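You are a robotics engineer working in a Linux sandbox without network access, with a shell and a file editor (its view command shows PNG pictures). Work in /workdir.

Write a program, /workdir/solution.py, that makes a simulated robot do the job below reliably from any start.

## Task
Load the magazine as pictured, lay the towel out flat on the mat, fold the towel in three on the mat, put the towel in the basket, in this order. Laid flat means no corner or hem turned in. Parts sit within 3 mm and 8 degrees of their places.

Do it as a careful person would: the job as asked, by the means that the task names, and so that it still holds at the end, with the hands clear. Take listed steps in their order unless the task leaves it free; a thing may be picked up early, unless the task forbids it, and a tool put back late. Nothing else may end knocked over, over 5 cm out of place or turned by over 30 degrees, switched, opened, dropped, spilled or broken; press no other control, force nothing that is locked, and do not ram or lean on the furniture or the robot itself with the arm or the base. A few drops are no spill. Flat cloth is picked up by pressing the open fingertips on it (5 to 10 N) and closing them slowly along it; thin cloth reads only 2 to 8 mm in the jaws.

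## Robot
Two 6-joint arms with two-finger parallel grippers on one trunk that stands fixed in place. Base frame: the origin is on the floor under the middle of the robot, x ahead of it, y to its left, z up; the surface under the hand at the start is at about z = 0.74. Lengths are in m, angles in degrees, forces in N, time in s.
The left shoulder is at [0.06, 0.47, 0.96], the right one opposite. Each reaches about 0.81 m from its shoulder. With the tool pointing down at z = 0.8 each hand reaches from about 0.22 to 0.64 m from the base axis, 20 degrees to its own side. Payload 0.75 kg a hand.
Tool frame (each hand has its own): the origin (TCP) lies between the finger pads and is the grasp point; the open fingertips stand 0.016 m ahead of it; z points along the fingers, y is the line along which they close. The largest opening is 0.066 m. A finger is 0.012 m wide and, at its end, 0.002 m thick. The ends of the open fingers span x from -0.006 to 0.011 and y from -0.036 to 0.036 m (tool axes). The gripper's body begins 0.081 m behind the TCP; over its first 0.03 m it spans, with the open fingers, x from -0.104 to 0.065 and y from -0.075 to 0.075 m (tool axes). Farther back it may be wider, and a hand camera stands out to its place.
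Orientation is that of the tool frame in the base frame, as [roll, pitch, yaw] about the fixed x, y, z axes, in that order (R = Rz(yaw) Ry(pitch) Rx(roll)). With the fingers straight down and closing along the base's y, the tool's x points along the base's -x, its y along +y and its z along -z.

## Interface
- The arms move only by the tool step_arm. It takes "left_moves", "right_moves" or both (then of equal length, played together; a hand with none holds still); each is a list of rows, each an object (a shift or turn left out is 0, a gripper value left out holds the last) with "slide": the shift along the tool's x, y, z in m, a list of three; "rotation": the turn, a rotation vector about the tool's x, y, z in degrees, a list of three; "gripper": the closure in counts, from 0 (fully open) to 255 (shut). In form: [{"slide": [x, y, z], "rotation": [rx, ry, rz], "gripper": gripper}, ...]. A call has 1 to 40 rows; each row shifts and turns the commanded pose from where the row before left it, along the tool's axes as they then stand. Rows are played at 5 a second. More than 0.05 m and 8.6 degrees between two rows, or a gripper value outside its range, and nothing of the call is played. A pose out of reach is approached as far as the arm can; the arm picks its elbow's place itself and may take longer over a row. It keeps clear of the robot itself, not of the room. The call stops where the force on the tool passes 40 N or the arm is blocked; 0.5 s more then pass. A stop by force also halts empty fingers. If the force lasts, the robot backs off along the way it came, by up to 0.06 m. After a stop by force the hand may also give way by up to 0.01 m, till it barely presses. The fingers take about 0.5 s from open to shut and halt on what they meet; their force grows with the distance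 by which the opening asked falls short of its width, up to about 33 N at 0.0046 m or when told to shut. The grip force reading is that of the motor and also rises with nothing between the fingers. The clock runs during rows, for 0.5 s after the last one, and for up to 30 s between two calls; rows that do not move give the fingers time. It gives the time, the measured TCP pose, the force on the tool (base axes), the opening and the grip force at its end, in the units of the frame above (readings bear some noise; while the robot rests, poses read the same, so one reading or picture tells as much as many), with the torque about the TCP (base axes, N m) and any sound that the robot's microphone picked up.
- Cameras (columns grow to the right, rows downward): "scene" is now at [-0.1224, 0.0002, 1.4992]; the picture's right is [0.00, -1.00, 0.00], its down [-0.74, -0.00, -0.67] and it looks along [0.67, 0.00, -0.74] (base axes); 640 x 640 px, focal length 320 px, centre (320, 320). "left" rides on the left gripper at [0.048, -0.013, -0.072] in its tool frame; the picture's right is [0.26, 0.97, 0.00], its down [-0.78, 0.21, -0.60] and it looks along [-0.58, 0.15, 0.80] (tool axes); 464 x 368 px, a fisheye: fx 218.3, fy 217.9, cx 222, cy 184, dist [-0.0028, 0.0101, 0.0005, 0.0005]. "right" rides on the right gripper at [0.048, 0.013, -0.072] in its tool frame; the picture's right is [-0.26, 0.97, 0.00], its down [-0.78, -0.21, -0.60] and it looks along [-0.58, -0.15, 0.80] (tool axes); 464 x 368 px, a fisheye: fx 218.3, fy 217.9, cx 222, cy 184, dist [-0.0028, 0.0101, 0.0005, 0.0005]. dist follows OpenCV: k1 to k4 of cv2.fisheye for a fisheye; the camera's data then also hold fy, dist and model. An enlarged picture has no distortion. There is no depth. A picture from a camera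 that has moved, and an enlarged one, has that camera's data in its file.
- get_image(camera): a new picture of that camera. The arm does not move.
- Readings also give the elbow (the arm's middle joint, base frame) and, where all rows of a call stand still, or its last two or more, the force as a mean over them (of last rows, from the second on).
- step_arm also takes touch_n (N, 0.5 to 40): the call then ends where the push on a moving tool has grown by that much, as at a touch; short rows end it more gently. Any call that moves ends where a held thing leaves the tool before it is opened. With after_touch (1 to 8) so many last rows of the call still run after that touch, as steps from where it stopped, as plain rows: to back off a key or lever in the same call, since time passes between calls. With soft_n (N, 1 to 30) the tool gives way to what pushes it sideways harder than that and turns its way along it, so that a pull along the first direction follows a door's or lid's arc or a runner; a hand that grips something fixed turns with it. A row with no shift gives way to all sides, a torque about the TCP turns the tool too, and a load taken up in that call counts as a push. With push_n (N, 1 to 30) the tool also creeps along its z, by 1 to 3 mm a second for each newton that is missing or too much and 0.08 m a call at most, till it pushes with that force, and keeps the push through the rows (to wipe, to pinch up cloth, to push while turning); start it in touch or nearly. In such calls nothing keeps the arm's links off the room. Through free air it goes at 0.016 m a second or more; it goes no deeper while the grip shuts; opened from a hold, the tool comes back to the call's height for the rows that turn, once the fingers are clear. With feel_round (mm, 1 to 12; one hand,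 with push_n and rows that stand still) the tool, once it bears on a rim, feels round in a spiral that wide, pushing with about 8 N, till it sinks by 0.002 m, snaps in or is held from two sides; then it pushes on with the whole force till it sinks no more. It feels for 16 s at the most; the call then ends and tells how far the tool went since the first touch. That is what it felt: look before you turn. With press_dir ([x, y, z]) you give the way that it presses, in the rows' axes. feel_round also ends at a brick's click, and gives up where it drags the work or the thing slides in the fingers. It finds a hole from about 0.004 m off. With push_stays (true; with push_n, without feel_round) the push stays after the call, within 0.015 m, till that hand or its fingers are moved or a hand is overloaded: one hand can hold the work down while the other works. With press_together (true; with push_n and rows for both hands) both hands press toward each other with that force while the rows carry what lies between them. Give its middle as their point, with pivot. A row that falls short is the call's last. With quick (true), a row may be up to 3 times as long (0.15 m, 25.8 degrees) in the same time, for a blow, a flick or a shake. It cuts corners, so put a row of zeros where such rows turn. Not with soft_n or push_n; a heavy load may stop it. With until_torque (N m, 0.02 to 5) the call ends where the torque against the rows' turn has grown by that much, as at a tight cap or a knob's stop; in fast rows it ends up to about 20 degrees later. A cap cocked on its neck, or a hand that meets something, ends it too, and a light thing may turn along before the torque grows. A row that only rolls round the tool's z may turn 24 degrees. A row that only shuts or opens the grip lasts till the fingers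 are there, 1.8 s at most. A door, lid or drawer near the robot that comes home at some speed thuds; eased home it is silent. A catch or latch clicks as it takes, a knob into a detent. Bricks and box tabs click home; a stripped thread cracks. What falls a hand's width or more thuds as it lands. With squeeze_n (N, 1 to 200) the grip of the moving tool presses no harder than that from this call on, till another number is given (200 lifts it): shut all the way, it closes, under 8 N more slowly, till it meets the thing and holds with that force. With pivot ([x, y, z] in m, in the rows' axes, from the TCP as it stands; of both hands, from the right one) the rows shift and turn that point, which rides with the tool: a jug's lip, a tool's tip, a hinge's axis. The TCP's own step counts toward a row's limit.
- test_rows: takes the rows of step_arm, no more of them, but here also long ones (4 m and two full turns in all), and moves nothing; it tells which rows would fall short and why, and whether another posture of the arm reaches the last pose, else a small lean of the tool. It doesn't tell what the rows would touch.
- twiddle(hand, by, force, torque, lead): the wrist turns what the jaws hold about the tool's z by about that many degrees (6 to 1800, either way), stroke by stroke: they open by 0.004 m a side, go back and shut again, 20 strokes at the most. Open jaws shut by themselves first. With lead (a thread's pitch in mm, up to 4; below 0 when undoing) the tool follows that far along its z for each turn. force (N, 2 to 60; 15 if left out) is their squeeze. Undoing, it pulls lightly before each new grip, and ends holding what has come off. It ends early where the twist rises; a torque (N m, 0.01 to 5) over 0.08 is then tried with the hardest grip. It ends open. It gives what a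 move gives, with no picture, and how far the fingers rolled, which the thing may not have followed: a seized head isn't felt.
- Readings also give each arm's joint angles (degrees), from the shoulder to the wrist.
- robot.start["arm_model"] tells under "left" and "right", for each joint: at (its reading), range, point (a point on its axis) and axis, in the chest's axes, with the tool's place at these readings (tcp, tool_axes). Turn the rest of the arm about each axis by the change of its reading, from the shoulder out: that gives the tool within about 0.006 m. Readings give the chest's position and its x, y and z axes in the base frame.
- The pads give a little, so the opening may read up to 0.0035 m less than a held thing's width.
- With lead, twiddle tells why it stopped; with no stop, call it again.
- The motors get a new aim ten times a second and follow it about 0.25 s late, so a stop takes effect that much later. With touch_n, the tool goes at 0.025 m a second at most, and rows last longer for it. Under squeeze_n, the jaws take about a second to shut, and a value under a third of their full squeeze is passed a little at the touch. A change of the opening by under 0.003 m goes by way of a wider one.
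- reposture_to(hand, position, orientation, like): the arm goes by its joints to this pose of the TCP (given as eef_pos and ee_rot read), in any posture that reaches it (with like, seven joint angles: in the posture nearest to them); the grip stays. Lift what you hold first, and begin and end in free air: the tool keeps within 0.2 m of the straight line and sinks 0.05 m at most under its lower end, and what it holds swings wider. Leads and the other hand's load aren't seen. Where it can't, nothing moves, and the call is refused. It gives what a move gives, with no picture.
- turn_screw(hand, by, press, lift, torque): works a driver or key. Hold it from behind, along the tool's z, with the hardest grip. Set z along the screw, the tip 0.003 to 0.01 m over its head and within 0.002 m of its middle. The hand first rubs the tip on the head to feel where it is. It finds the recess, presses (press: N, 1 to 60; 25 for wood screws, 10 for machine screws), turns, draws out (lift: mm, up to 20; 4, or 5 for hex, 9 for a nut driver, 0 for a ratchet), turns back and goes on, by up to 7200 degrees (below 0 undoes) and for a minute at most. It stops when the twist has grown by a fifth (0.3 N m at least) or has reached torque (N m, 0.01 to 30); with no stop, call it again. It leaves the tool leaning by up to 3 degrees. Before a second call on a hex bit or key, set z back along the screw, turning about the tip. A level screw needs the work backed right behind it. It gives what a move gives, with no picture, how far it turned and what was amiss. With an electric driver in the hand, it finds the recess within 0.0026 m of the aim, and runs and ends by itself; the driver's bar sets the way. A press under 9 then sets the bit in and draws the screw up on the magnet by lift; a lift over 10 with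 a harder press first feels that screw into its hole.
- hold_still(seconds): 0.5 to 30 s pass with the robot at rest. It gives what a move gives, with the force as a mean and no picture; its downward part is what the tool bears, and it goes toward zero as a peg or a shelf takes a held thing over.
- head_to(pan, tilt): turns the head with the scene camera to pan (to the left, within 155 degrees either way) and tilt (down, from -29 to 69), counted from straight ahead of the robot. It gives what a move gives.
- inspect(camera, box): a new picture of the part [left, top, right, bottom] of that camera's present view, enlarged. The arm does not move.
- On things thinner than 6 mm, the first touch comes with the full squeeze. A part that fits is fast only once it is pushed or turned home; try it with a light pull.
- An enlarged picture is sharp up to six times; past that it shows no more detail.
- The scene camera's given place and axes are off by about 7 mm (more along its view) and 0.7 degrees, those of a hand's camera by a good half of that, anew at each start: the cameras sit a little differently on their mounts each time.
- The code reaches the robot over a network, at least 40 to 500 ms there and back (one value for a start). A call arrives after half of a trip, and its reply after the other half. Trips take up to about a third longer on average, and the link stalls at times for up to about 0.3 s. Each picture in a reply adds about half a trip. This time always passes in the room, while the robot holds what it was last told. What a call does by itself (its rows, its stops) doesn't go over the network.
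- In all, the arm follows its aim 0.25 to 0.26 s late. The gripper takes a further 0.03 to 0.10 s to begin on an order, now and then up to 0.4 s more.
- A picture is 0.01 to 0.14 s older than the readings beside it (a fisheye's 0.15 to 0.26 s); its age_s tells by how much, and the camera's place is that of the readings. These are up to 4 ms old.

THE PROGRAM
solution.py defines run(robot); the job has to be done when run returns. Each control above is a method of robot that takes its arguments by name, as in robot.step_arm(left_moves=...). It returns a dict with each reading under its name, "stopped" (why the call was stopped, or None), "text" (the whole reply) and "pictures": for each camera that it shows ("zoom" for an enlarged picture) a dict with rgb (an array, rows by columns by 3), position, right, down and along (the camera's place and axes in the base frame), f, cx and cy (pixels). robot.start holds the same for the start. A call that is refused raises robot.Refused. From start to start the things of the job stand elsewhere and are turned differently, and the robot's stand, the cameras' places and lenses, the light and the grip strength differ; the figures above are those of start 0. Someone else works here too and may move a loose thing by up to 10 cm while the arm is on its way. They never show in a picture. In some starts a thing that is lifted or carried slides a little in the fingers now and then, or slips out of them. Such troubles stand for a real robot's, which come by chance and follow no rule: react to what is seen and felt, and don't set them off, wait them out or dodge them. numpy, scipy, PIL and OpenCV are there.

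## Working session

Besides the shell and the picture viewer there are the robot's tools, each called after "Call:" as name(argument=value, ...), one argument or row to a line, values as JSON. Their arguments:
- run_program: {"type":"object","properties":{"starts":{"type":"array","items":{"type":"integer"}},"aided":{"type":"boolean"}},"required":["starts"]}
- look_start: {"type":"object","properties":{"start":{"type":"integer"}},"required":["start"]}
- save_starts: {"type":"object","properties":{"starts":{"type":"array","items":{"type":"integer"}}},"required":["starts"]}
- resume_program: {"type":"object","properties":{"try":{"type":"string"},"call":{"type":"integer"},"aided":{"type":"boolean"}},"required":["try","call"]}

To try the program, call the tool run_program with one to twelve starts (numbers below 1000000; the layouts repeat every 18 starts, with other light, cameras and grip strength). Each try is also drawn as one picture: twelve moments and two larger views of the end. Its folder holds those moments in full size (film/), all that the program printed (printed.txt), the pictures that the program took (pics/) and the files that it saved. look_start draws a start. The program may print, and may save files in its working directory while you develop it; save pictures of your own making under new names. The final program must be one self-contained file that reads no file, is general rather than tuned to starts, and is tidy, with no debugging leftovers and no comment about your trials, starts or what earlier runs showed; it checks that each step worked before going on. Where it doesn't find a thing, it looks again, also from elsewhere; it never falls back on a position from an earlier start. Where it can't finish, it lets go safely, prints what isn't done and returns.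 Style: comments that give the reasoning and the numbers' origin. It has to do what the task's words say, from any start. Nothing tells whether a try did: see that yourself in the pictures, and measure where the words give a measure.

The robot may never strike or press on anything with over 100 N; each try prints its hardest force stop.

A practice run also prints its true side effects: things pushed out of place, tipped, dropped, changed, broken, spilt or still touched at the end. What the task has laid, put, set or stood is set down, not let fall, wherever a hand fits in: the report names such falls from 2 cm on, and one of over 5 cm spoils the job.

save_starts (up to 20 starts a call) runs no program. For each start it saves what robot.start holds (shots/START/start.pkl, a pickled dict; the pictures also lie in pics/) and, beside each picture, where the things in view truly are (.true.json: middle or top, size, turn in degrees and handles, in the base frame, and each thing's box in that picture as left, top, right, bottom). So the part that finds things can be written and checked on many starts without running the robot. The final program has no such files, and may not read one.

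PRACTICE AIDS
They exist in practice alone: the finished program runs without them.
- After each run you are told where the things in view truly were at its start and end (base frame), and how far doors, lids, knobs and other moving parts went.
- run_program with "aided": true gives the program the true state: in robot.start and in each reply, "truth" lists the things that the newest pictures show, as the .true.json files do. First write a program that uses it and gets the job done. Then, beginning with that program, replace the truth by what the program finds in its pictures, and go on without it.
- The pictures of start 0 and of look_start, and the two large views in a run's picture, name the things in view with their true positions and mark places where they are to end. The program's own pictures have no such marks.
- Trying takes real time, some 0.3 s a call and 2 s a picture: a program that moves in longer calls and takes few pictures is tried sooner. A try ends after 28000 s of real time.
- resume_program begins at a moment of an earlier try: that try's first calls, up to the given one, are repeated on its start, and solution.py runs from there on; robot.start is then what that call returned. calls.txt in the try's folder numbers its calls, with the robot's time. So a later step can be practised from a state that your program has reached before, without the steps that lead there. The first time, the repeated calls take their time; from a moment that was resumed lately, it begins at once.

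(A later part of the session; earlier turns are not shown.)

```bash
cd /workdir && cat src/d_room.py src/f_towel.py
```

```text
# ----------------------------------------------------------------------------
# The things that stand on the table, and keeping the hands clear of them
# ----------------------------------------------------------------------------

# The magazine's measures, triangulated from the head's and a hand's pictures.
CUP_COUNT = 10
CUP_RING = 0.047                # from the pin to a cup's middle
CUP_OUTER, CUP_INNER = 0.0121, 0.0090
CUP_FLOOR_Z, CUP_RIM_Z = TABLE_Z + 0.023, TABLE_Z + 0.034
POST_Z, PIN_Z = TABLE_Z + 0.049, TABLE_Z + 0.074
PLATE_SIDE, PLATE_Z = 0.137, TABLE_Z + 0.010
# The instruction card leans back, and the basket is a shallow tray (measured likewise).
CARD_WIDTH, CARD_HEIGHT, CARD_LEAN = 0.42, 0.27, np.radians(25)
BASKET_SIZE, BASKET_RIM_Z = (0.35, 0.16), TABLE_Z + 0.04
# The robot's own trunk: front and top as test_rows reports them, with 1 cm to spare.
TRUNK_X, TRUNK_Z = 0.17, 0.872


def box_points(xs, ys, zs, step=0.014):
    axes = [np.linspace(a, b, int(np.ceil((b - a) / step)) + 1) for a, b in (xs, ys, zs)]
    points = np.stack(np.meshgrid(*axes), -1).reshape(-1, 3)
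    return points[np.any((points == points.min(0)) | (points == points.max(0)), axis=1)]


# The hand's body in the tool's axes, from the finger ends, as its side views show it:
# the jaws' rail, the camera, the housing opposite it, and the wrist.
HAND_BODY = np.vstack([box_points((-0.028, 0.024), (-0.077, 0.077), (-0.122, -0.088)),
                       box_points((0.035, 0.061), (-0.022, 0.022), (-0.110, -0.087)),
                       box_points((-0.118, -0.060), (-0.025, 0.025), (-0.155, -0.109)),
                       box_points((-0.042, 0.030), (-0.030, 0.030), (-0.240, -0.120), 0.03)])


def finger_points(opening):
    """Points on both wedge-shaped fingers, in the tool's axes from the finger ends."""
    return np.array([[x, sign * (opening / 2 + y), -d] for d in np.arange(0, 0.09, 0.005) for sign in (-1, 1)
                     for x in np.linspace(-0.006 - 0.37 * min(d, 0.07), 0.006 + 0.2 * min(d, 0.07), 4)
                     for y in (0.11 * d, 0.002 + 0.42 * min(d, 0.06))])


def arm_shape(arm, joints):
    """Balls (x, y, z, radius) on an arm's hand and forearm. The forearm's radius is half the
    distance at which test_rows has two of them meet."""
    p, R = arm.pose_of(joints)
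    hand = p + np.vstack([HAND_BODY, finger_points(0.03)[::3]]) @ R.T
    return np.vstack([np.insert(hand, 3, 0, axis=1), np.insert(np.linspace(*arm.chain(joints)[3][2:4], 15), 3, 0.046, axis=1)])


def apart(shape, other):
    return (cdist(shape[:, :3], other[:, :3]) - shape[:, 3:] - other[:, 3]).min()


def edge_search(view, image, points, normals, reach, signed):
    """Look across a model's outline, up to `reach` pixels, for the strongest edge.

    `normals` point out of the outline. A signed edge must get lighter that way.
    Returns the edge pixels, the normals in the picture and the edges' contrast.
    """
    pixels = view.project(points)
    tangent = unit(view.project(points + 1e-4 * np.cross(normals, points - view.p)) - pixels)
    across = tangent[:, ::-1] * [-1, 1]
    across *= np.sign(np.sum(across * (view.project(points + 1e-4 * normals) - pixels), 1))[:, None]
    steps = np.arange(-reach - 1, reach + 1.01, 0.5)
    profile = sample(image, pixels[:, None] + steps[:, None] * across[:, None])
    slope = profile[:, 4:] - profile[:, :-4]
    slope = slope if signed else norm(slope)
    weight = np.maximum(slope - 0.7 * slope.max(1, keepdims=True), 0) ** 2
    offset = weight @ steps[2:-2] / (weight.sum(1) + 1e-9)
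    return pixels + offset[:, None] * across, across, slope.max(1) * view.inside(pixels, reach + 2)


def fit_outline(view, image, outline, start, spread, reaches, contrast, signed=True):
    """Adjust a model's parameters till its outline lies on the picture's edges.

    `outline(x)` gives points and outward normals, `spread` how far each parameter is trusted,
    `reaches` the shrinking search widths in m. Returns x and the share of the outline found.
    """
    x, spread = np.array(start, float), np.array(spread, float)
    scale = view.f[0] / norm(outline(x)[0].mean(0) - view.p)        # pixels per m
    for reach in reaches:
        reach = max(reach * scale, 2.0)
        edges, across, strength = edge_search(view, image, *outline(x), reach, signed)
        seen = strength > contrast

        def misses(x):
            return np.sum((view.project(outline(x)[0]) - edges) * across, 1)[seen]

        x = x + spread * least_squares(
            lambda step: np.r_[robust(misses(x + spread * step) / (0.25 * reach)), (x - start) / spread + step],
            np.zeros(len(x)), method="lm").x
    return x, np.sum(np.abs(misses(x)) < max(0.0004 * scale, 0.8)) / len(seen)


def place_outline(view, points, normals, reach, signed):
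    """The level shift, up to `reach`, that lays an outline on the picture's edges, and the share
    of it found. A signed outline has the darker red inside; any other, some change of colour."""
    image = np.log(blur(view.rgb[..., 0] if signed else view.rgb, 1.2) + 20)
    steps = np.arange(-reach, reach + 1e-6, 0.0005)
    shifts = np.array([[a, b, 0] for a in steps for b in steps])
    inner, outer = (sample(image, view.project(points + shifts[:, None] + step * normals)) for step in (-0.0006, 0.0006))
    contrast = np.minimum(outer - inner if signed else norm(outer - inner), 0.4).mean(1)
    x, share = fit_outline(view, image, lambda x: (points + [*x, 0], normals), shifts[contrast.argmax(), :2],
                           [0.005, 0.005], (0.001, 0.001), 0.1 if signed else 0.04, signed)
    return np.array([*x, 0]), share


def blueness(rgb):
    r, g, b = np.moveaxis(blur(rgb, 0.8), -1, 0)
    return (b - r) / (b + r + 20)


class Magazine:
    """The magazine's place. Cups are numbered counter-clockwise."""

    def __init__(self, x, y, yaw):
        self.centre, self.yaw = np.array([x, y, CUP_FLOOR_Z]), yaw
        self.cups = self.centre + CUP_RING * np.array([direction(yaw + 36 * k + 18) for k in range(CUP_COUNT)])


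def cup_edges(view, magazine):
    """The dark cups' edges against the light disc: the cup of each edge point, the point's
    offset from that cup's floor, and its normal towards the light side."""
    round_ = np.array([direction(a) for a in range(0, 360, 15)])
    cups, offsets, normals = [], [], []
    for k, cup in enumerate(magazine.cups):
        facing = round_ @ unit(at_height(view.p - cup, 0))
        # Against the disc one sees the rim's far side and the foot's near side; inside a cup
        # the floor is bounded by the rim's near side and the foot's far side.
        for radius, z, outward, near in ((CUP_OUTER, CUP_RIM_Z - 0.001, 1, -1), (CUP_OUTER, CUP_FLOOR_Z + 0.001, 1, 1),
                                         (CUP_INNER - 0.0004, CUP_RIM_Z - 0.001, -1, 1), (CUP_INNER, CUP_FLOOR_Z - 0.001, -1, -1)):
            part = round_[facing * near > 0.6]
            offsets.append(radius * part + (z - CUP_FLOOR_Z) * UP)
            normals.append(outward * part)
            cups += [k] * len(part)
    return np.array(cups), np.vstack(offsets), np.vstack(normals)


def fit_magazine(view, guess, reaches=(0.003, 0.002, 0.001, 0.001)):
    """The magazine that lays the cups' edges on the picture's, and the share of edges found."""
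    cups, offsets, normals = cup_edges(view, guess)
    x, share = fit_outline(view, blur(view.rgb[..., 0], 0.8), lambda x: (Magazine(*x).cups[cups] + offsets, normals),
                           [*guess.centre[:2], guess.yaw], [0.01, 0.01, 10], reaches, 10)
    return Magazine(*x), share


def find_magazine(rig):
    """The light disc ringed with dark cups on a blue plate, on the left arm's side."""
    plan = Plan([0.55, 0.3], 0.4, 0.003)
    top = plan.draw(rig.scene, CUP_FLOOR_Z)
    light, blue = np.log(blur(top[..., 0], 0.8) + 10), blueness(top)
    offsets = np.dstack(np.meshgrid(*[np.arange(-25, 26) * plan.cell] * 2))
    radius, sector = norm(offsets), np.degrees(np.arctan2(offsets[..., 1], offsets[..., 0])) // 45 % 8

    def mean(image, where):
        return cv2.filter2D(image, -1, (where / where.sum()).astype(np.float32))

    ring = (radius > 0.038) & (radius < 0.062)
    lightest = np.max([mean(light, ring & (sector == k)) for k in range(8)], axis=0)
    score = np.minimum(mean(light, radius < 0.03) - lightest, 4 * mean(blue, radius > 0.038) + 0.2)
    steps = np.arange(-0.016, 0.0161, 0.002)
    shifts = np.array([[a, b, 0] for a in steps for b in steps])
    for _ in range(3):
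        cell = cv2.minMaxLoc(score)[3]
        centre = plan.points(cell, CUP_FLOOR_Z)
        view = rig.look_over(centre, 0.09)
        # Try places and turns around the find, and refine the one with the most contrast at its edges.
        red, best = blur(view.rgb[..., 0], 2), (-np.inf,)
        for yaw in range(-18, 18, 3):
            guess = Magazine(*centre[:2], yaw)
            cups, offsets, normals = cup_edges(view, guess)
            edges = guess.cups[cups] + offsets + shifts[:, None]
            contrast = (sample(red, view.project(edges + 0.0015 * normals))
                        - sample(red, view.project(edges - 0.0015 * normals))).mean(1)
            best = max(best, (contrast.max(), *(centre + shifts[contrast.argmax()])[:2], yaw))
        magazine, share = fit_magazine(view, Magazine(*best[1:]))
        if share > 0.28:
            rims = np.array([direction(a) * 0.0105 + (CUP_RIM_Z - CUP_FLOOR_Z) * UP for a in range(0, 360, 30)])
            tint = sample(blueness(view.rgb), view.project(magazine.cups[:, None] + rims)).mean(1)
            magazine.blue = tint > np.median(tint)
            return magazine
        cv2.circle(score, cell, 25, -9, -1)
    raise Trouble("the magazine was not found")


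def best_placing(image, plan, pattern, yaws):
    """Where, and at which turn, a pattern of weights over (along, across) fits a plan best."""
    reach = int(0.24 / plan.cell)
    offsets = np.dstack(np.meshgrid(*[np.arange(-reach, reach + 1) * plan.cell] * 2))
    best = (-np.inf,)
    for yaw in yaws:
        weights = pattern(offsets @ direction(yaw)[:2], offsets @ direction(yaw + 90)[:2]).astype(np.float32)
        _, value, _, cell = cv2.minMaxLoc(cv2.filter2D(image, -1, weights / np.abs(weights).sum()))
        best = max(best, (value, yaw, cell))
    return best[0], plan.points(best[2], TABLE_Z), best[1]


def find_card(view, mat):
    """The card's foot: a long straight step from the table to white paper, beyond the mat's middle."""
    plan = Plan([mat.centre[0] + 0.25, mat.centre[1] + 0.15], 0.45, 0.003)
    light = np.log(blur(plan.draw(view, TABLE_Z).min(2), 0.7) + 10)
    light[plan.grid(0)[..., 0] < mat.centre[0] + 0.08] = np.median(light)
    _, centre, yaw = best_placing(light, plan, lambda u, v: np.sign(u) * (np.abs(u) < 0.009) * (np.abs(v) < CARD_WIDTH / 2),
                                  np.arange(-30, 30.1, 1.5))
    return Rectangle(centre, yaw, [0, CARD_WIDTH])


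def find_basket(view):
    """The blue tray on the right arm's side, as the rectangle of its rim, or None."""
    plan = Plan([0.6, -0.42], 0.42, 0.004)
    blue = blueness(view.rgb)
    # The red towel must count as no less blue than the table, or it would pass for the tray's surround.
    blue = np.maximum(blue, np.percentile(plan.draw(view, TABLE_Z, blue), 25))
    length, width = BASKET_SIZE

    def tray(u, v):
        outside = np.maximum(np.abs(u) - length / 2, np.abs(v) - width / 2)
        return 1.0 * (outside < 0) - 1.5 * (outside > 0.015) * (outside < 0.05)

    value, centre, yaw = best_placing(plan.draw(view, BASKET_RIM_Z - 0.02, blue), plan, tray, range(-180, 0, 4))
    if value < 0.04:
        return None
    rough = Rectangle(centre, yaw, BASKET_SIZE)
    everywhere = np.dstack(np.meshgrid(*map(np.arange, view.rgb.shape[1::-1])))
    near = rough.outside(view.on_plane(everywhere, BASKET_RIM_Z - 0.02)) < 0.035
    inside, around = np.median(blue[near]), np.percentile(blue[near], 10)
    mask = cv2.morphologyEx((near & (blue > (inside + around) / 2)).astype(np.uint8), cv2.MORPH_CLOSE, disc(3))
    seen = outlines(mask)[0]
    # The box and the blue patch must reach equally far in every direction of the picture.
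    ways = np.array([direction(a)[:2] for a in range(0, 360, 5)]).T

    def misses(x):
        corners = Rectangle([x[0], x[1], TABLE_Z], x[2], BASKET_SIZE).corners()
        box = view.project(np.vstack([corners, corners + (BASKET_RIM_Z - TABLE_Z) * UP]))
        return robust(((box @ ways).max(0) - (seen @ ways).max(0)) / 2)

    x = least_squares(misses, [*centre[:2], yaw], x_scale=[0.01, 0.01, 2]).x
    return Rectangle([x[0], x[1], TABLE_Z], x[2], BASKET_SIZE)


class Room:
    """What stands on the table."""

    def __init__(self, rig, mat):
        self.mat = mat
        self.card = find_card(rig.scene, mat)
        self.magazine = find_magazine(rig)
        self.basket = find_basket(rig.scene)
        self.posts = []             # loose round things as (middle, radius, height of the top, its edge's rounding)

    def gap(self, points, skip=None):
        """The least distance of any of the points from a thing, below 0 inside one.
        A loose thing that stands at `skip` is left out."""
        z, centre = points[:, 2], self.magazine.centre
        behind, along = self.card.local(points).T
        gaps = [np.max([(z - TABLE_Z) * np.sin(CARD_LEAN) - behind * np.cos(CARD_LEAN),
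                        np.abs(along) - CARD_WIDTH / 2, z - TABLE_Z - CARD_HEIGHT], axis=0),
                np.maximum(Rectangle(centre, self.magazine.yaw, [PLATE_SIDE] * 2).outside(points), z - PLATE_Z),
                np.maximum(points[:, 0] - TRUNK_X, z - TRUNK_Z)]
        if self.basket is not None:
            gaps.append(np.maximum(np.abs(self.basket.outside(points) + 0.003) - 0.003, z - BASKET_RIM_Z))
        posts = [post for post in self.posts if skip is None or norm((post[0] - skip)[:2]) > 0.01]
        posts += [(centre, 0.062, CUP_FLOOR_Z, 0), (centre, 0.011, POST_Z, 0), (centre, 0.005, PIN_Z, 0.002)]
        for middle, radius, top, rounding in posts:
            beyond = np.array([norm((points - middle)[:, :2]) - radius, z - top]) + rounding
            gaps.append(norm(np.maximum(beyond, 0), 0) + np.minimum(beyond.max(0), 0) - rounding)
        return np.min(gaps)

    def clearance(self, p, R, opening, skip=None):
        """How far a hand at this pose stays from everything. The body, whose place is
        known less well than the fingers', counts as 4 mm larger."""
        body = p + HAND_BODY @ R.T
        return min(self.gap(p + finger_points(opening) @ R.T, skip),
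                   self.gap(body) - 0.004, body[:, 2].min() - MAT_Z - 0.004)

    def passable(self, arm, joints, poses, opening, skip=None, margin=0.002):
        """Whether an arm can go from these joints along straight lines through the poses."""
        try:
            for p, R in poses:
                p0, R0 = arm.pose_of(joints)
                spin = turn_vector(R0.T @ R)
                count = int(max(norm(p - p0) / 0.03, norm(spin) / 0.25)) + 1
                for share in np.arange(1, count + 1) / count:
                    pose = p0 + share * (p - p0), R0 @ turn(share * spin)
                    joints, before = arm.solve(*pose, joints), joints
                    if np.abs(joints - before).max() > 1 or self.clearance(*pose, opening, skip) < margin:
                        return False
        except OutOfReach:
            return False
        return True


def travel(rig, room, arm, p, R, opening, lowest=TABLE_Z + 0.085):
    """Take an empty hand up, across and down to a pose, as low as the things in its way allow."""
    def go(pose, **options):
        reason = rig.move({arm: [pose]}, persist=True, **options)
        if reason:
            raise Trouble("a move was cut short (%s)" % reason)

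    (p0, R0), other = arm.aim(), arm_shape(rig.other(arm), rig.other(arm).goal)
    if norm(p - p0) < 0.03 and norm(turn_vector(R0.T @ R)) < 0.1:
        return go((p, R), speed=0.1, opening=opening)
    for z in lowest + np.array([0, 0.05, 0.11, 0.18]):
        # Away from the table the fingers stand as the arm reaches best.
        up, over = at_height(p0, max(z, p0[2])), at_height(p, max(z, p[2]))
        ends = [(up, arm.leaned_out(up, R0)), (over, arm.leaned_out(over, R))]
        if any(end[1] is None for end in ends):
            continue
        # The joints turn evenly between the two, into the posture that leads down to the pose.
        try:
            start, end = arm.solve(*ends[0], arm.goal), rig.leg(arm, arm.solve(p, R), ends[1], 8, False)[-1]
        except OutOfReach:
            continue
        if all(room.clearance(*arm.pose_of(joints), MAX_OPENING) > 0.005 and apart(arm_shape(arm, joints), other) > 0.012
               for joints in np.linspace(start, end, 20)[1:]):
            if up[2] > p0[2] + 0.001:
                go((*ends[0], arm.goal), speed=0.15, swing=np.abs(start - arm.goal).max() > 1)
            go((*ends[1], end), speed=0.25, swing=True, opening=opening)
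            if np.abs(arm.goal - end).max() > np.radians(15):
                rig.anchor(arm, end)
            return go((p, R), speed=0.12, rest=1) if over[2] > p[2] + 0.001 else None
    raise Trouble("the %s hand has no free way" % arm.name)


def withdraw(rig, room, *arms):
    """Take empty hands out of the head's view. The farther one goes first, as the other swings out past it."""
    for arm in sorted(arms, key=lambda arm: -arm.aim()[0][0]):
        if norm(arm.aim()[0] - parked(arm)[0]) > 0.01:
            travel(rig, room, arm, *parked(arm), MAX_OPENING)


# ----------------------------------------------------------------------------
# Seeing the towel
# ----------------------------------------------------------------------------

TOWEL_SIDE = 0.296              # measured on the mat, laid flat
CLOTH_Z = MAT_Z + 0.002
TABLE_EDGE = 0.215              # from the mat's middle towards the robot
BLUNT = 0.008                   # ripples and parallax take up to this much off a corner that lies flat
RED = 0.2                       # the towel's redness is about 0.5, that of all else near 0


def redness(rgb):
    r, g, b = np.moveaxis(blur(rgb, 0.7), -1, 0)
    return (r - np.maximum(g, b)) / (r + 25)


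class Corner:
    """A point of the towel's outline: its angle, and the two legs with their straight lengths."""

    def __init__(self, outline, index):
        self.point, self.legs, self.lengths = outline[index], [], []
        ahead = np.roll(outline, -index, 0)
        self.sides = ahead[:330], ahead[::-1][:330]
        for side in self.sides:
            # A line through the 25 mm next to the tip, extended as far as it stays within 2.5 mm.
            length = 29
            for _ in range(3):
                middle = side[4:length].mean(0)
                leg = np.linalg.svd(side[4:length] - middle, full_matrices=False)[2][0]
                leg *= np.sign(leg @ (side[length - 1] - side[0]))
                off = np.abs(np.cross(leg, side[4:] - middle)[:, 2]) > 0.0025
                straight = 4 + (off.argmax() if off.any() else len(off))
                length = max(straight, 29)
            self.legs.append(leg)
            self.lengths.append(straight * 0.001)
        self.angle = np.degrees(np.arccos(np.clip(self.legs[0] @ self.legs[1], -1, 1)))
        self.inward = unit(self.legs[0] + self.legs[1])
        # How far along each leg the fingers that take it keep from the tip: at least half their width and 3 mm.
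        self.margins, self.pointed = (0.009, 0.009), True

    def apex(self):
        """Where the two hems would meet, by their course from 25 to 80 mm off the tip."""
        middles = [side[25:80, :2].mean(0) for side in self.sides]
        ways = [np.linalg.svd(side[25:80, :2] - middle, full_matrices=False)[2][0] for side, middle in zip(self.sides, middles)]
        along = np.linalg.lstsq(np.transpose(ways), middles[1] - middles[0], rcond=None)[0][0]
        return at_height(middles[0] + along * ways[0], CLOTH_Z)

    def led_by(self, way, margins=None):
        """This corner, with the leg first that runs more nearly along `way`."""
        self.margins = margins or self.margins
        if self.legs[0] @ way < self.legs[1] @ way:
            self.legs, self.lengths = self.legs[::-1], self.lengths[::-1]
        return self

    def hem_point(self, way):
        """The hem that leaves this tip towards `way`, from 4 cm on, as if a corner were there.
        The very tip is often turned under, and says nothing of the hem's direction."""
        side, other = sorted(self.sides, key=lambda side: -side[70] @ way)
        along = unit(side[95] - side[40])
        across = np.cross(UP, along)
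        self.margins = 0, 0.009
        return self.moved(side[40], [along, across * np.sign(across @ (other[70] - side[70]))])

    def moved(self, point, legs):
        """This corner as a right angle at a place where the outline has no tip."""
        self.point, self.legs, self.angle, self.inward, self.pointed = point, legs, 90, unit(sum(legs)), False
        return self


class Cloth:
    """The towel's outline on the table, as one picture shows it: a point every millimetre."""

    def __init__(self, view, centre, half, cell=0.001):
        self.view, self.plan = view, Plan(centre, half, cell)
        plan = self.plan
        self.top = plan.draw(view, CLOTH_Z)
        red = cv2.morphologyEx((plan.draw(view, CLOTH_Z, redness(view.rgb)) > RED).astype(np.uint8), cv2.MORPH_OPEN, disc(1))
        found = outlines(red)
        self.share = cv2.contourArea(found[0]) * (plan.cell / TOWEL_SIDE) ** 2 if found else 0     # of the flat towel's area
        if self.share < 0.005:
            raise Trouble("the towel is not in sight")
        self.mask = cv2.fillPoly(np.zeros_like(red), found[:1], 1)
        self.centre = plan.points(np.argwhere(self.mask).mean(0)[::-1], CLOTH_Z)
        points = plan.points(ndimage.gaussian_filter1d(found[0].astype(float), 1.2, axis=0, mode="wrap"), CLOTH_Z)
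        way = np.r_[0, np.cumsum(norm(np.diff(points, axis=0)))]
        self.outline = np.array([np.interp(np.arange(0, way[-1], 0.001), way, c) for c in points.T]).T
        # Corners are the sharpest outward bends, judged over 12 mm to either side.
        before, after = (unit(np.roll(self.outline, k, 0) - self.outline) for k in (12, -12))
        bend = np.sum(before * after, 1) - 2 * (self.depth(self.outline + 0.006 * unit(before + after)) < 0)
        peaks = (bend > np.cos(np.radians(140))) & (bend == ndimage.maximum_filter1d(bend, 25, mode="wrap"))
        seen = view.inside(view.project(self.outline), 6) & (np.abs(self.outline - centre)[:, :2].max(1) < half - 0.005)
        self.corners = [Corner(self.outline, k) for k in np.flatnonzero(peaks & seen)]

    def depth(self, points):
        """How far points lie inside the outline; below 0 outside."""
        signed = ndimage.distance_transform_edt(self.mask) - ndimage.distance_transform_edt(1 - self.mask)
        return sample((signed * self.plan.cell).astype(np.float32), self.plan.cells(points))

    def unevenness(self, point, radius):
        """The spread of brightness on the cloth round a point. Flat cloth is evenly lit."""
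        inner = cv2.erode(self.mask, disc(4)) > 0
        near = inner & (norm(self.plan.grid(CLOTH_Z) - at_height(point, CLOTH_Z)) < radius)
        return np.log(blur(self.top[..., 0], 1.5)[near] + 10).std() if near.sum() > 20 else 1.0

    def doubt(self, corner):
        """Low for a real corner: a right angle with straight legs and flat cloth inside."""
        return abs(corner.angle - 90) / 100 + 3 * self.unevenness(corner.point, 0.04) - 3 * min(*corner.lengths, 0.05)

    def box(self):
        """The smallest rectangle round the outline. Its first axis is the one that points ahead."""
        centre, size, yaw = cv2.minAreaRect((self.outline[:, :2] * 1000).astype(np.float32))
        turns = int(round(yaw / 90))
        return Rectangle([centre[0] / 1000, centre[1] / 1000, MAT_Z], yaw - 90 * turns, np.roll(size, turns) / 1000)

    def tips(self):
        """The outline's four outermost points, as corners."""
        box = self.box()
        return [Corner(self.outline, k) for k in np.argmax(self.outline @ (box.corners() - box.centre).T, axis=0)]

    def apexes(self):
        """Where the four corners belong, and how far the cloth stays short of each."""
        points = np.array([tip.apex() for tip in self.tips()])
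        return points, cdist(points, self.outline).min(1)

    def lies_flat(self):
        """Whether all of the towel shows. A turned hem takes 3 % of the area for each centimetre;
        a turned corner hardly any, but it leaves a blunt tip."""
        points, short = self.apexes()
        return self.share > 0.955 and norm(points - np.roll(points, 1, 0)).min() > TOWEL_SIDE - 0.018 and short.max() < BLUNT

    def farthest(self, measure):
        """The corner at the outline's greatest value of a measure."""
        index = int(np.argmax(measure(self.outline)))
        near = [corner for corner in self.corners if norm(corner.point - self.outline[index]) < 0.012]
        return near[0] if near else Corner(self.outline, index)
```

```bash
cd /workdir && cat src/g_hands.py
```

```text
# ----------------------------------------------------------------------------
# Handling cloth
# ----------------------------------------------------------------------------

PINCH = 0.048                   # the opening that a pinch starts from; narrower ones may raise no pleat
ROCK = 3                        # degrees, more than the slope that may lie unknown under the fingers
CLOTH_THICKNESS = 0.0035        # how far over the ground the finger ends are reckoned when they bear on cloth
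STACK_STEP = 0.002              # how much higher they stand on three layers than on the bare mat
SHOULDER_STIFFNESS = 300        # N m per rad, from the force readings against the depth of a command


def tilted(R, towards, angle):
    """Tool axes with the fingers swung towards a level direction by so many degrees."""
    return turn(np.radians(angle) * np.cross(towards, UP)) @ R


class Grip:
    """A pinch at p with axes R. The inner finger stays in place, so that the rest of the towel
    is not pulled, and the outer one gathers the cloth. `slope` lowers the outer finger by so
    many degrees. At the edge of a stack it runs on the mat, `step` lower than the inner one,
    and so takes all layers along."""

    def __init__(self, p, R, opening, inward, slope, step):
        self.p, self.R, self.opening, self.inward, self.slope, self.step = p, R, opening, inward, slope, step

    def pose(self, opening, rock=0):
        """The hand's pose when it has closed to an opening, or rocked onto its outer finger."""
        angle = self.slope + rock + np.degrees(self.step / max(opening, 0.014))     # a gathered stack is that thick
        inner = self.p + self.opening / 2 * self.inward + (self.step + opening * np.radians(max(rock, 0))) * UP
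        opening = max(opening, 0.002)
        return inner - opening / 2 * tilted(self.inward, self.inward, angle), tilted(self.R, self.inward, angle)

    def heights(self, p, R):
        """How high the inner and the outer finger stand when the open hand is at a pose."""
        return p[2] + np.array([0.5, -0.5]) * self.opening * R[2, 1] * np.sign(R[:, 1] @ self.inward)

    def course(self):
        """The poses between which the hand moves."""
        return [self.pose(self.opening, ROCK), self.pose(self.opening, -ROCK)] + self.poses(5 if self.step else 2)[1:]

    def poses(self, count):
        return [self.pose(opening) for opening in np.linspace(self.opening, 0, count)]


class Hands:
    """Pinching, carrying, laying and wiping cloth."""

    def __init__(self, rig, room):
        self.rig, self.room, self.mat = rig, room, room.mat
        self.left, self.right = self.arms = rig.arms
        self.grips = {}             # by the arms that hold cloth
        self.slack = {}             # how far each hand last stood over its aim in free air

    def see(self):
        """The towel as the head sees it, with the empty hands away: first found, then enlarged."""
        withdraw(self.rig, self.room, *(arm for arm in self.arms if arm not in self.grips))
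        rough = Cloth(self.rig.look(), self.mat.centre * [1, 0, 1] + [0, -0.1, 0], 0.65, 0.003)
        if rough.share < 0.1:       # three layers still cover a third
            raise Trouble("the towel is not in sight")
        low, high = rough.outline.min(0), rough.outline.max(0)
        centre, half = (low + high) / 2, (high - low).max() / 2 + 0.03
        return Cloth(self.rig.look_over(centre, half), centre, half + 0.02)

    def check_unmoved(self, cloth):
        """Someone may have moved the towel while the hands were on their way."""
        plan = cloth.plan
        view = self.rig.look_over(cloth.centre, plan.size * plan.cell / 2)
        red = plan.draw(view, CLOTH_Z, redness(view.rgb)) > RED
        if np.sum(red & (cv2.dilate(cloth.mask, disc(6)) == 0)) * plan.cell ** 2 > 0.0004:
            raise Trouble("the towel has been moved")

    # --- poses ---

    def over(self, p, R, gap=0.0, opening=0.0):
        """The pose at which the lowest corner of the finger ends is `gap` over a layer of cloth at p."""
        ground = MAT_Z if self.mat.outside(p) < 0 else TABLE_Z
        lowest = 0.006 * abs(R[2, 0]) + (opening / 2 + 0.002) * abs(R[2, 1])
        return at_height(p, ground + CLOTH_THICKNESS + lowest + gap), R

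    def reaching(self, arm, p, R):
        """A pose at p with axes R, leaned away from the shoulder as far as it takes to get there."""
        R = arm.leaned_out(p, R, int(100 - np.degrees(np.arccos(np.clip(-R[2, 2], -1, 1)))))
        if R is None:
            raise OutOfReach("the %s arm cannot hold the towel there" % arm.name)
        return p, R

    def turned(self, arm, angle, p):
        """Upright axes for the way to p, with the hand turned by an angle or as far as its wrist goes."""
        here, R = arm.aim()
        old, new = heading(here - arm.shoulder), heading(p - arm.shoulder)
        return pointing(new + np.clip(wrap(yaw_of(R) - old) + old - new + angle, -145, 145))

    def stance(self, arm, plan, yaw, slack, lean, opening=0.0, beside=None):
        """Tool axes R with level jaws that let an arm work through the poses `plan(R)`, as near to
        `yaw` and `lean` as reach and room allow. The yaw may differ by `slack` degrees; with 90,
        any will do. `beside` holds the other hand's poses, if it is to move."""
        options = [(abs(tilt - lean) + abs(off) * (0.5 if slack == 90 else 1) + flip / 9, yaw + off + flip, tilt) for tilt in range(-12, 53, 4)
                   for off in range(-slack, slack + 1, 15) for flip in ((0, 180) if slack == 90 else (0,))]
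        other = self.rig.other(arm)
        beside = np.vstack([arm_shape(other, joints) for joints in ([other.solve(*pose) for pose in beside] if beside else [other.goal])])
        for _, turned, tilt in sorted(options):
            try:
                poses = plan(pointing(turned, tilt))
                poses = [raised(poses[1], 0.05), raised(poses[0], 0.05)] + poses + [raised(poses[-1], 0.035)]
                # The wrist must keep one posture, as it turns wildly where it is nearly straight.
                # 1 cm of reach is kept for corrections.
                roll, bend = np.degrees([arm.solve(p + extra * unit(p - arm.shoulder), R)[3:5] for p, R in poses for extra in (0.01, -0.01)]).T
                if (np.abs(roll).max() < 85 and (bend * np.sign(bend[0])).min() > 10
                        and all(apart(arm_shape(arm, arm.solve(*pose)), beside) > 0.018 for pose in poses)
                        and self.room.passable(arm, arm.solve(*poses[0]), poses, opening, margin=0.003)):
                    return pointing(turned, tilt)
            except OutOfReach:
                continue
        raise OutOfReach("the %s hand cannot get at the towel" % arm.name)

    # --- motions ---

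    def move(self, *stages, **options):
        """Go through stages {arm: pose}, and make sure that what was held still is."""
        paths = {arm: [stage[arm] for stage in stages] for arm in stages[0]}
        try:
            reason = self.rig.move(paths, persist=True, **options)
        except OutOfReach:          # a straight line would wind the wrist up
            reason = self.rig.move(paths, persist=True, **{**options, "swing": True})
        if reason:
            raise Trouble("a move was cut short (%s)" % reason)
        for arm in self.grips:
            if not self.holds(arm):
                raise Trouble("the towel slipped from the %s hand" % arm.name)

    def holds(self, arm):
        """Thin cloth reads 2 to 8 mm in the jaws, and empty jaws 0."""
        return arm.opening > 0.0008

    def hover(self, arm, pose, opening):
        travel(self.rig, self.room, arm, *raised(pose, 0.05), opening, TABLE_Z + 0.11)

    def rise(self, arms):
        """Go 4 cm up, leaning further where the reach ends."""
        self.move({arm: self.reaching(arm, *raised(arm.aim(), 0.04)) for arm in arms}, speed=0.08)

    def shortfall(self, arm, force):
        """How much deeper a hand must be sent to press with this force. The force readings are
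        mostly friction, but a soft arm presses by staying behind its aim."""
        p, aim = arm.pose()[0], arm.aim()[0]
        return force * norm((aim - arm.shoulder)[:2]) ** 2 / SHOULDER_STIFFNESS + self.slack[arm] - (p - aim)[2]

    def press(self, poses, force, opening=None, start=0.008):
        """Come down on the cloth from `start` over these poses, till each hand presses with this
        force. Returns how far over the poses the aims must lie for that."""
        heights = dict.fromkeys(poses, start)
        self.move({arm: raised(pose, start) for arm, pose in poses.items()}, speed=0.08, opening=opening, rest=1)
        self.slack = {arm: np.clip((arm.pose()[0] - arm.aim()[0])[2], -0.002, 0.002) for arm in poses}
        for _ in range(12):
            missing = {arm: self.shortfall(arm, force) for arm in poses}
            # 4 mm over the expected top, a hand that is behind has not necessarily met anything.
            going = [arm for arm in poses if missing[arm] > (0.0007 if heights[arm] < 0.004 else -0.002)]
            if not going:
                return {arm: heights[arm] - missing[arm] for arm in poses}
            for arm in going:
                heights[arm] -= np.clip(missing[arm] + 0.001, 0.002, 0.005)
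            self.move({arm: raised(pose, heights[arm]) for arm, pose in poses.items()}, speed=0.03, rest=1)
        raise Trouble("the fingers met nothing")

    def grip_for(self, p, R, opening, inward, step=0.0):
        inward = unit(at_height(R[:, 1], 0)) * np.sign(R[:, 1] @ inward)
        inner, outer = (self.over(p + sign * opening / 2 * inward, R)[0][2] for sign in (1, -1))
        return Grip(at_height(p, inner), R, opening, inward, np.degrees((inner - outer) / opening), step)

    def level(self, grips, force, start):
        """Press both finger ends of each hand on the cloth. If only the outer one bore, the cloth
        would slide away under the other; if only the inner one, it would stay flat. So the hand
        rocks from one onto the other, and notes how high each stands. Returns as `press` does."""
        heights = self.press({arm: grip.pose(grip.opening, ROCK) for arm, grip in grips.items()}, force,
                             max(grip.opening for grip in grips.values()), start)
        first = {arm: grip.heights(*arm.pose()) for arm, grip in grips.items()}
        self.move({arm: raised(grip.pose(grip.opening, -ROCK), heights[arm]) for arm, grip in grips.items()}, rows=3, rest=1)
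        for arm, grip in grips.items():
            second = grip.heights(*arm.pose())
            # Midway between the two poses the inner finger was this much too high, and the outer one that much.
            inner, outer = (first[arm] - second) * [0.5, -0.5]
            grip.slope += np.clip(np.degrees((outer - inner) / grip.opening), -ROCK, ROCK)
            heights[arm] -= np.clip(self.shortfall(arm, force), -0.003, 0.003)
        return heights

    def pinch(self, grips, force=7, start=0.008):
        """From over the cloth: press the finger ends on it, close them along it in 2 s, and lift 2 cm."""
        heights = self.level(grips, force, start)
        opening = max(grip.opening for grip in grips.values())

        def stage(share):
            return {arm: raised(grip.pose(grip.opening * share), heights[arm]) for arm, grip in grips.items()}

        self.move(stage(1), rows=2)
        # A stack lifts the fingers as it is gathered, so the hand eases off on the way.
        for shares in np.array_split(np.linspace(0.9, 0, 10), 3 if any(grip.step for grip in grips.values()) else 1):
            self.move(*map(stage, shares), opening=opening * shares[-1], rows=1, rest=2)
            for arm in grips:
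                heights[arm] += max(-self.shortfall(arm, force) - 0.001, 0)
        self.move({arm: raised(grip.pose(0), max(heights[arm], 0) + 0.02) for arm, grip in grips.items()}, speed=0.06, rest=1)
        self.grips.update({arm: grip for arm, grip in grips.items() if self.holds(arm)})
        return all(arm in self.grips for arm in grips)

    def corner_grip(self, corner, R, attempt=0):
        """The pinch with these axes that has the fingers just inside a corner, by its margins.
        Each new attempt takes more cloth."""
        opening = PINCH + 0.006 * attempt
        if abs(corner.angle - 90) < 25:
            p = corner.point + sum((abs(leg @ R[:, 1]) * opening / 2 + margin) * leg for leg, margin in zip(corner.legs, corner.margins))
        else:
            p = corner.point + (corner.margins[0] + opening / 2) * corner.inward
        return self.grip_for(p, R, opening, corner.inward)

    def corner_stance(self, arm, corner, slack, beside=None):
        """Axes that close along a corner's first leg, with the hand facing away from its shoulder."""
        outward = heading(corner.point - arm.shoulder)
        return self.stance(arm, lambda R: self.corner_grip(corner, R, 2).course() + self.corner_grip(corner, R).poses(2),
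                           outward + wrap(heading(corner.legs[0]) + 90 - outward, 180), slack, 4, PINCH, beside)

    def take(self, arm, corner, R):
        """Pinch a corner, as the hand's own camera sees it."""
        for attempt in range(3):
            grip = self.corner_grip(corner, R, attempt)
            self.hover(arm, grip.pose(grip.opening), MAX_OPENING)
            seen = Cloth(self.rig.close_up(arm, grip.p, 0.085), grip.p, 0.085)
            # A pinch that has failed may have pushed the corner along.
            near = [c.point for c in seen.corners
                    if norm(c.point - corner.point) < (0.055 if attempt else 0.025) and c.inward @ corner.inward > 0.7]
            if near and corner.pointed:
                corner.point = min(near, key=lambda point: norm(point - corner.point))
                grip = self.corner_grip(corner, R, attempt)
            if seen.depth(grip.p) < 0 or abs(seen.depth(corner.point)) > 0.025:
                raise Trouble("the towel's corner is not where it was")
            if self.pinch({arm: grip}):
                return
        raise Trouble("the %s hand got no hold of the towel" % arm.name)

    def take_anywhere(self, arm, cloth):
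        """Pinch a heap that offers no corner, from a height that allows for many layers."""
        places = cloth.outline[::20] + 0.04 * unit(cloth.centre - cloth.outline[::20])
        for p in sorted(places[cloth.depth(places) > 0.02], key=lambda p: norm(p - arm.shoulder)):
            def grip(R):
                return self.grip_for(p, R, 0.056, cloth.centre - p)

            try:
                R = self.stance(arm, lambda R: grip(R).course(), heading(p - arm.shoulder), 90, 4, 0.056)
            except OutOfReach:
                continue
            self.hover(arm, raised(grip(R).pose(0.056), 0.03), MAX_OPENING)
            if self.pinch({arm: grip(R)}, start=0.03):
                return grip(R).inward
            raise Trouble("the %s hand got no hold of the towel" % arm.name)
        raise OutOfReach("the towel is out of the %s hand's reach" % arm.name)

    def let_go(self, *arms):
        """Set the held cloth down, open the fingers and rise."""
        poses = {arm: [self.over(*arm.aim(), gap, 0.03) for gap in np.arange(0.005, 0.04, 0.004)] for arm in arms}
        self.move({arm: next((pose for pose in poses[arm] if self.room.clearance(*pose, 0.03) > 0.002), arm.aim()) for arm in arms}, speed=0.06)
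        for arm in arms:
            del self.grips[arm]
        self.move({arm: arm.aim() for arm in arms}, opening=0.03, rest=2)
        self.rise(arms)

    def give_up_hold(self):
        """After a mishap: lay down whatever is held, on the mat if it hangs free."""
        held, self.grips = [arm for arm in self.grips if self.holds(arm)], {}
        for arm in self.arms:
            if arm not in held:
                self.rig.grip(arm, 0.03, 2)
        withdraw(self.rig, self.room, *(arm for arm in self.arms if arm not in held))
        for arm in held:
            p, R = arm.aim()
            if p[2] > MAT_Z + 0.1:
                p, R = at_height(self.mat.point([-0.05, 0.1 * arm.side]), p[2]), self.turned(arm, 0, self.mat.centre)
                self.rig.go(arm, *self.reaching(arm, p, R), speed=0.12, swing=True, persist=True)
            lows = (self.reaching(arm, at_height(p, z), R) for z in np.arange(MAT_Z + 0.02, p[2], 0.02))
            low = next((pose for pose in lows if self.room.passable(arm, arm.goal, [pose], 0.03)), arm.aim())
            self.rig.go(arm, *low, speed=0.12, persist=True)
            self.rig.grip(arm, 0.03, 2)

    def recover(self, trouble):
        print("Trying again, as %s." % trouble)
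        self.give_up_hold()

    def fingertips(self, ways, force):
        """Press a fingertip of each hand, shut, on the first point of its way along the cloth.
        Returns a function that gives the stage at a share of the ways."""
        axes, beside = {}, None
        for arm in sorted(ways, key=lambda arm: -norm(ways[arm][-1] - arm.shoulder)):
            axes[arm] = self.stance(arm, lambda R: [self.over(p, R) for p in ways[arm]], heading(ways[arm][0] - arm.shoulder),
                                    90, 16, beside=beside)
            beside = [self.over(p, axes[arm], gap) for p, gap in zip(ways[arm], (0.05, 0))]
        # The hands swing in from the far side, so the one that goes nearest comes first.
        for arm in sorted(ways, key=lambda arm: ways[arm][0][0]):
            self.hover(arm, self.over(ways[arm][0], axes[arm]), 0.0)
        heights = self.press({arm: self.over(ways[arm][0], axes[arm]) for arm in ways}, force)
        return lambda share: {arm: self.over(start + share * (end - start), axes[arm], heights[arm]) for arm, (start, end) in ways.items()}

    def stroke(self, cloth, start, end, hold):
        """Slide a fingertip over the cloth, while one of the other hand holds the cloth in place:
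        at `hold`, or as far to its own side of that as it must. Returns whether they could."""
        arms = sorted(self.arms, key=lambda arm: norm(end - arm.shoulder) - norm(hold - arm.shoulder))
        for shift in (0, 0.04, 0.08, 0.12):
            for arm in arms:
                place = hold - arm.side * shift * self.mat.axes[1]
                try:
                    if cloth.depth(place) > 0.015:
                        self.move(self.fingertips({arm: (start, end), self.rig.other(arm): (place, place)}, 5)(1), speed=0.03, rest=2)
                        self.rise(self.arms)
                        return True
                except OutOfReach:
                    withdraw(self.rig, self.room, *self.arms)
        return False

    def tug(self, ways):
        """Slide a fingertip of each hand from start to end, taking the cloth along.
        Cloth that is pulled too hard keeps wrinkles, so this ends once the hands fall behind."""
        stage = self.fingertips(ways, 3)

        def behind():
            return sum((arm.aim()[0] - arm.pose()[0]) @ unit(end - start) for arm, (start, end) in ways.items())

        first, longest = behind(), max(norm(end - start) for start, end in ways.values())
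        for share in np.linspace(0, 1, int(np.ceil(longest / 0.006)) + 1)[1:]:
            self.move(stage(share), speed=0.03, rest=1)
            if behind() - first > 0.016:
                break
        self.rise(ways)
```

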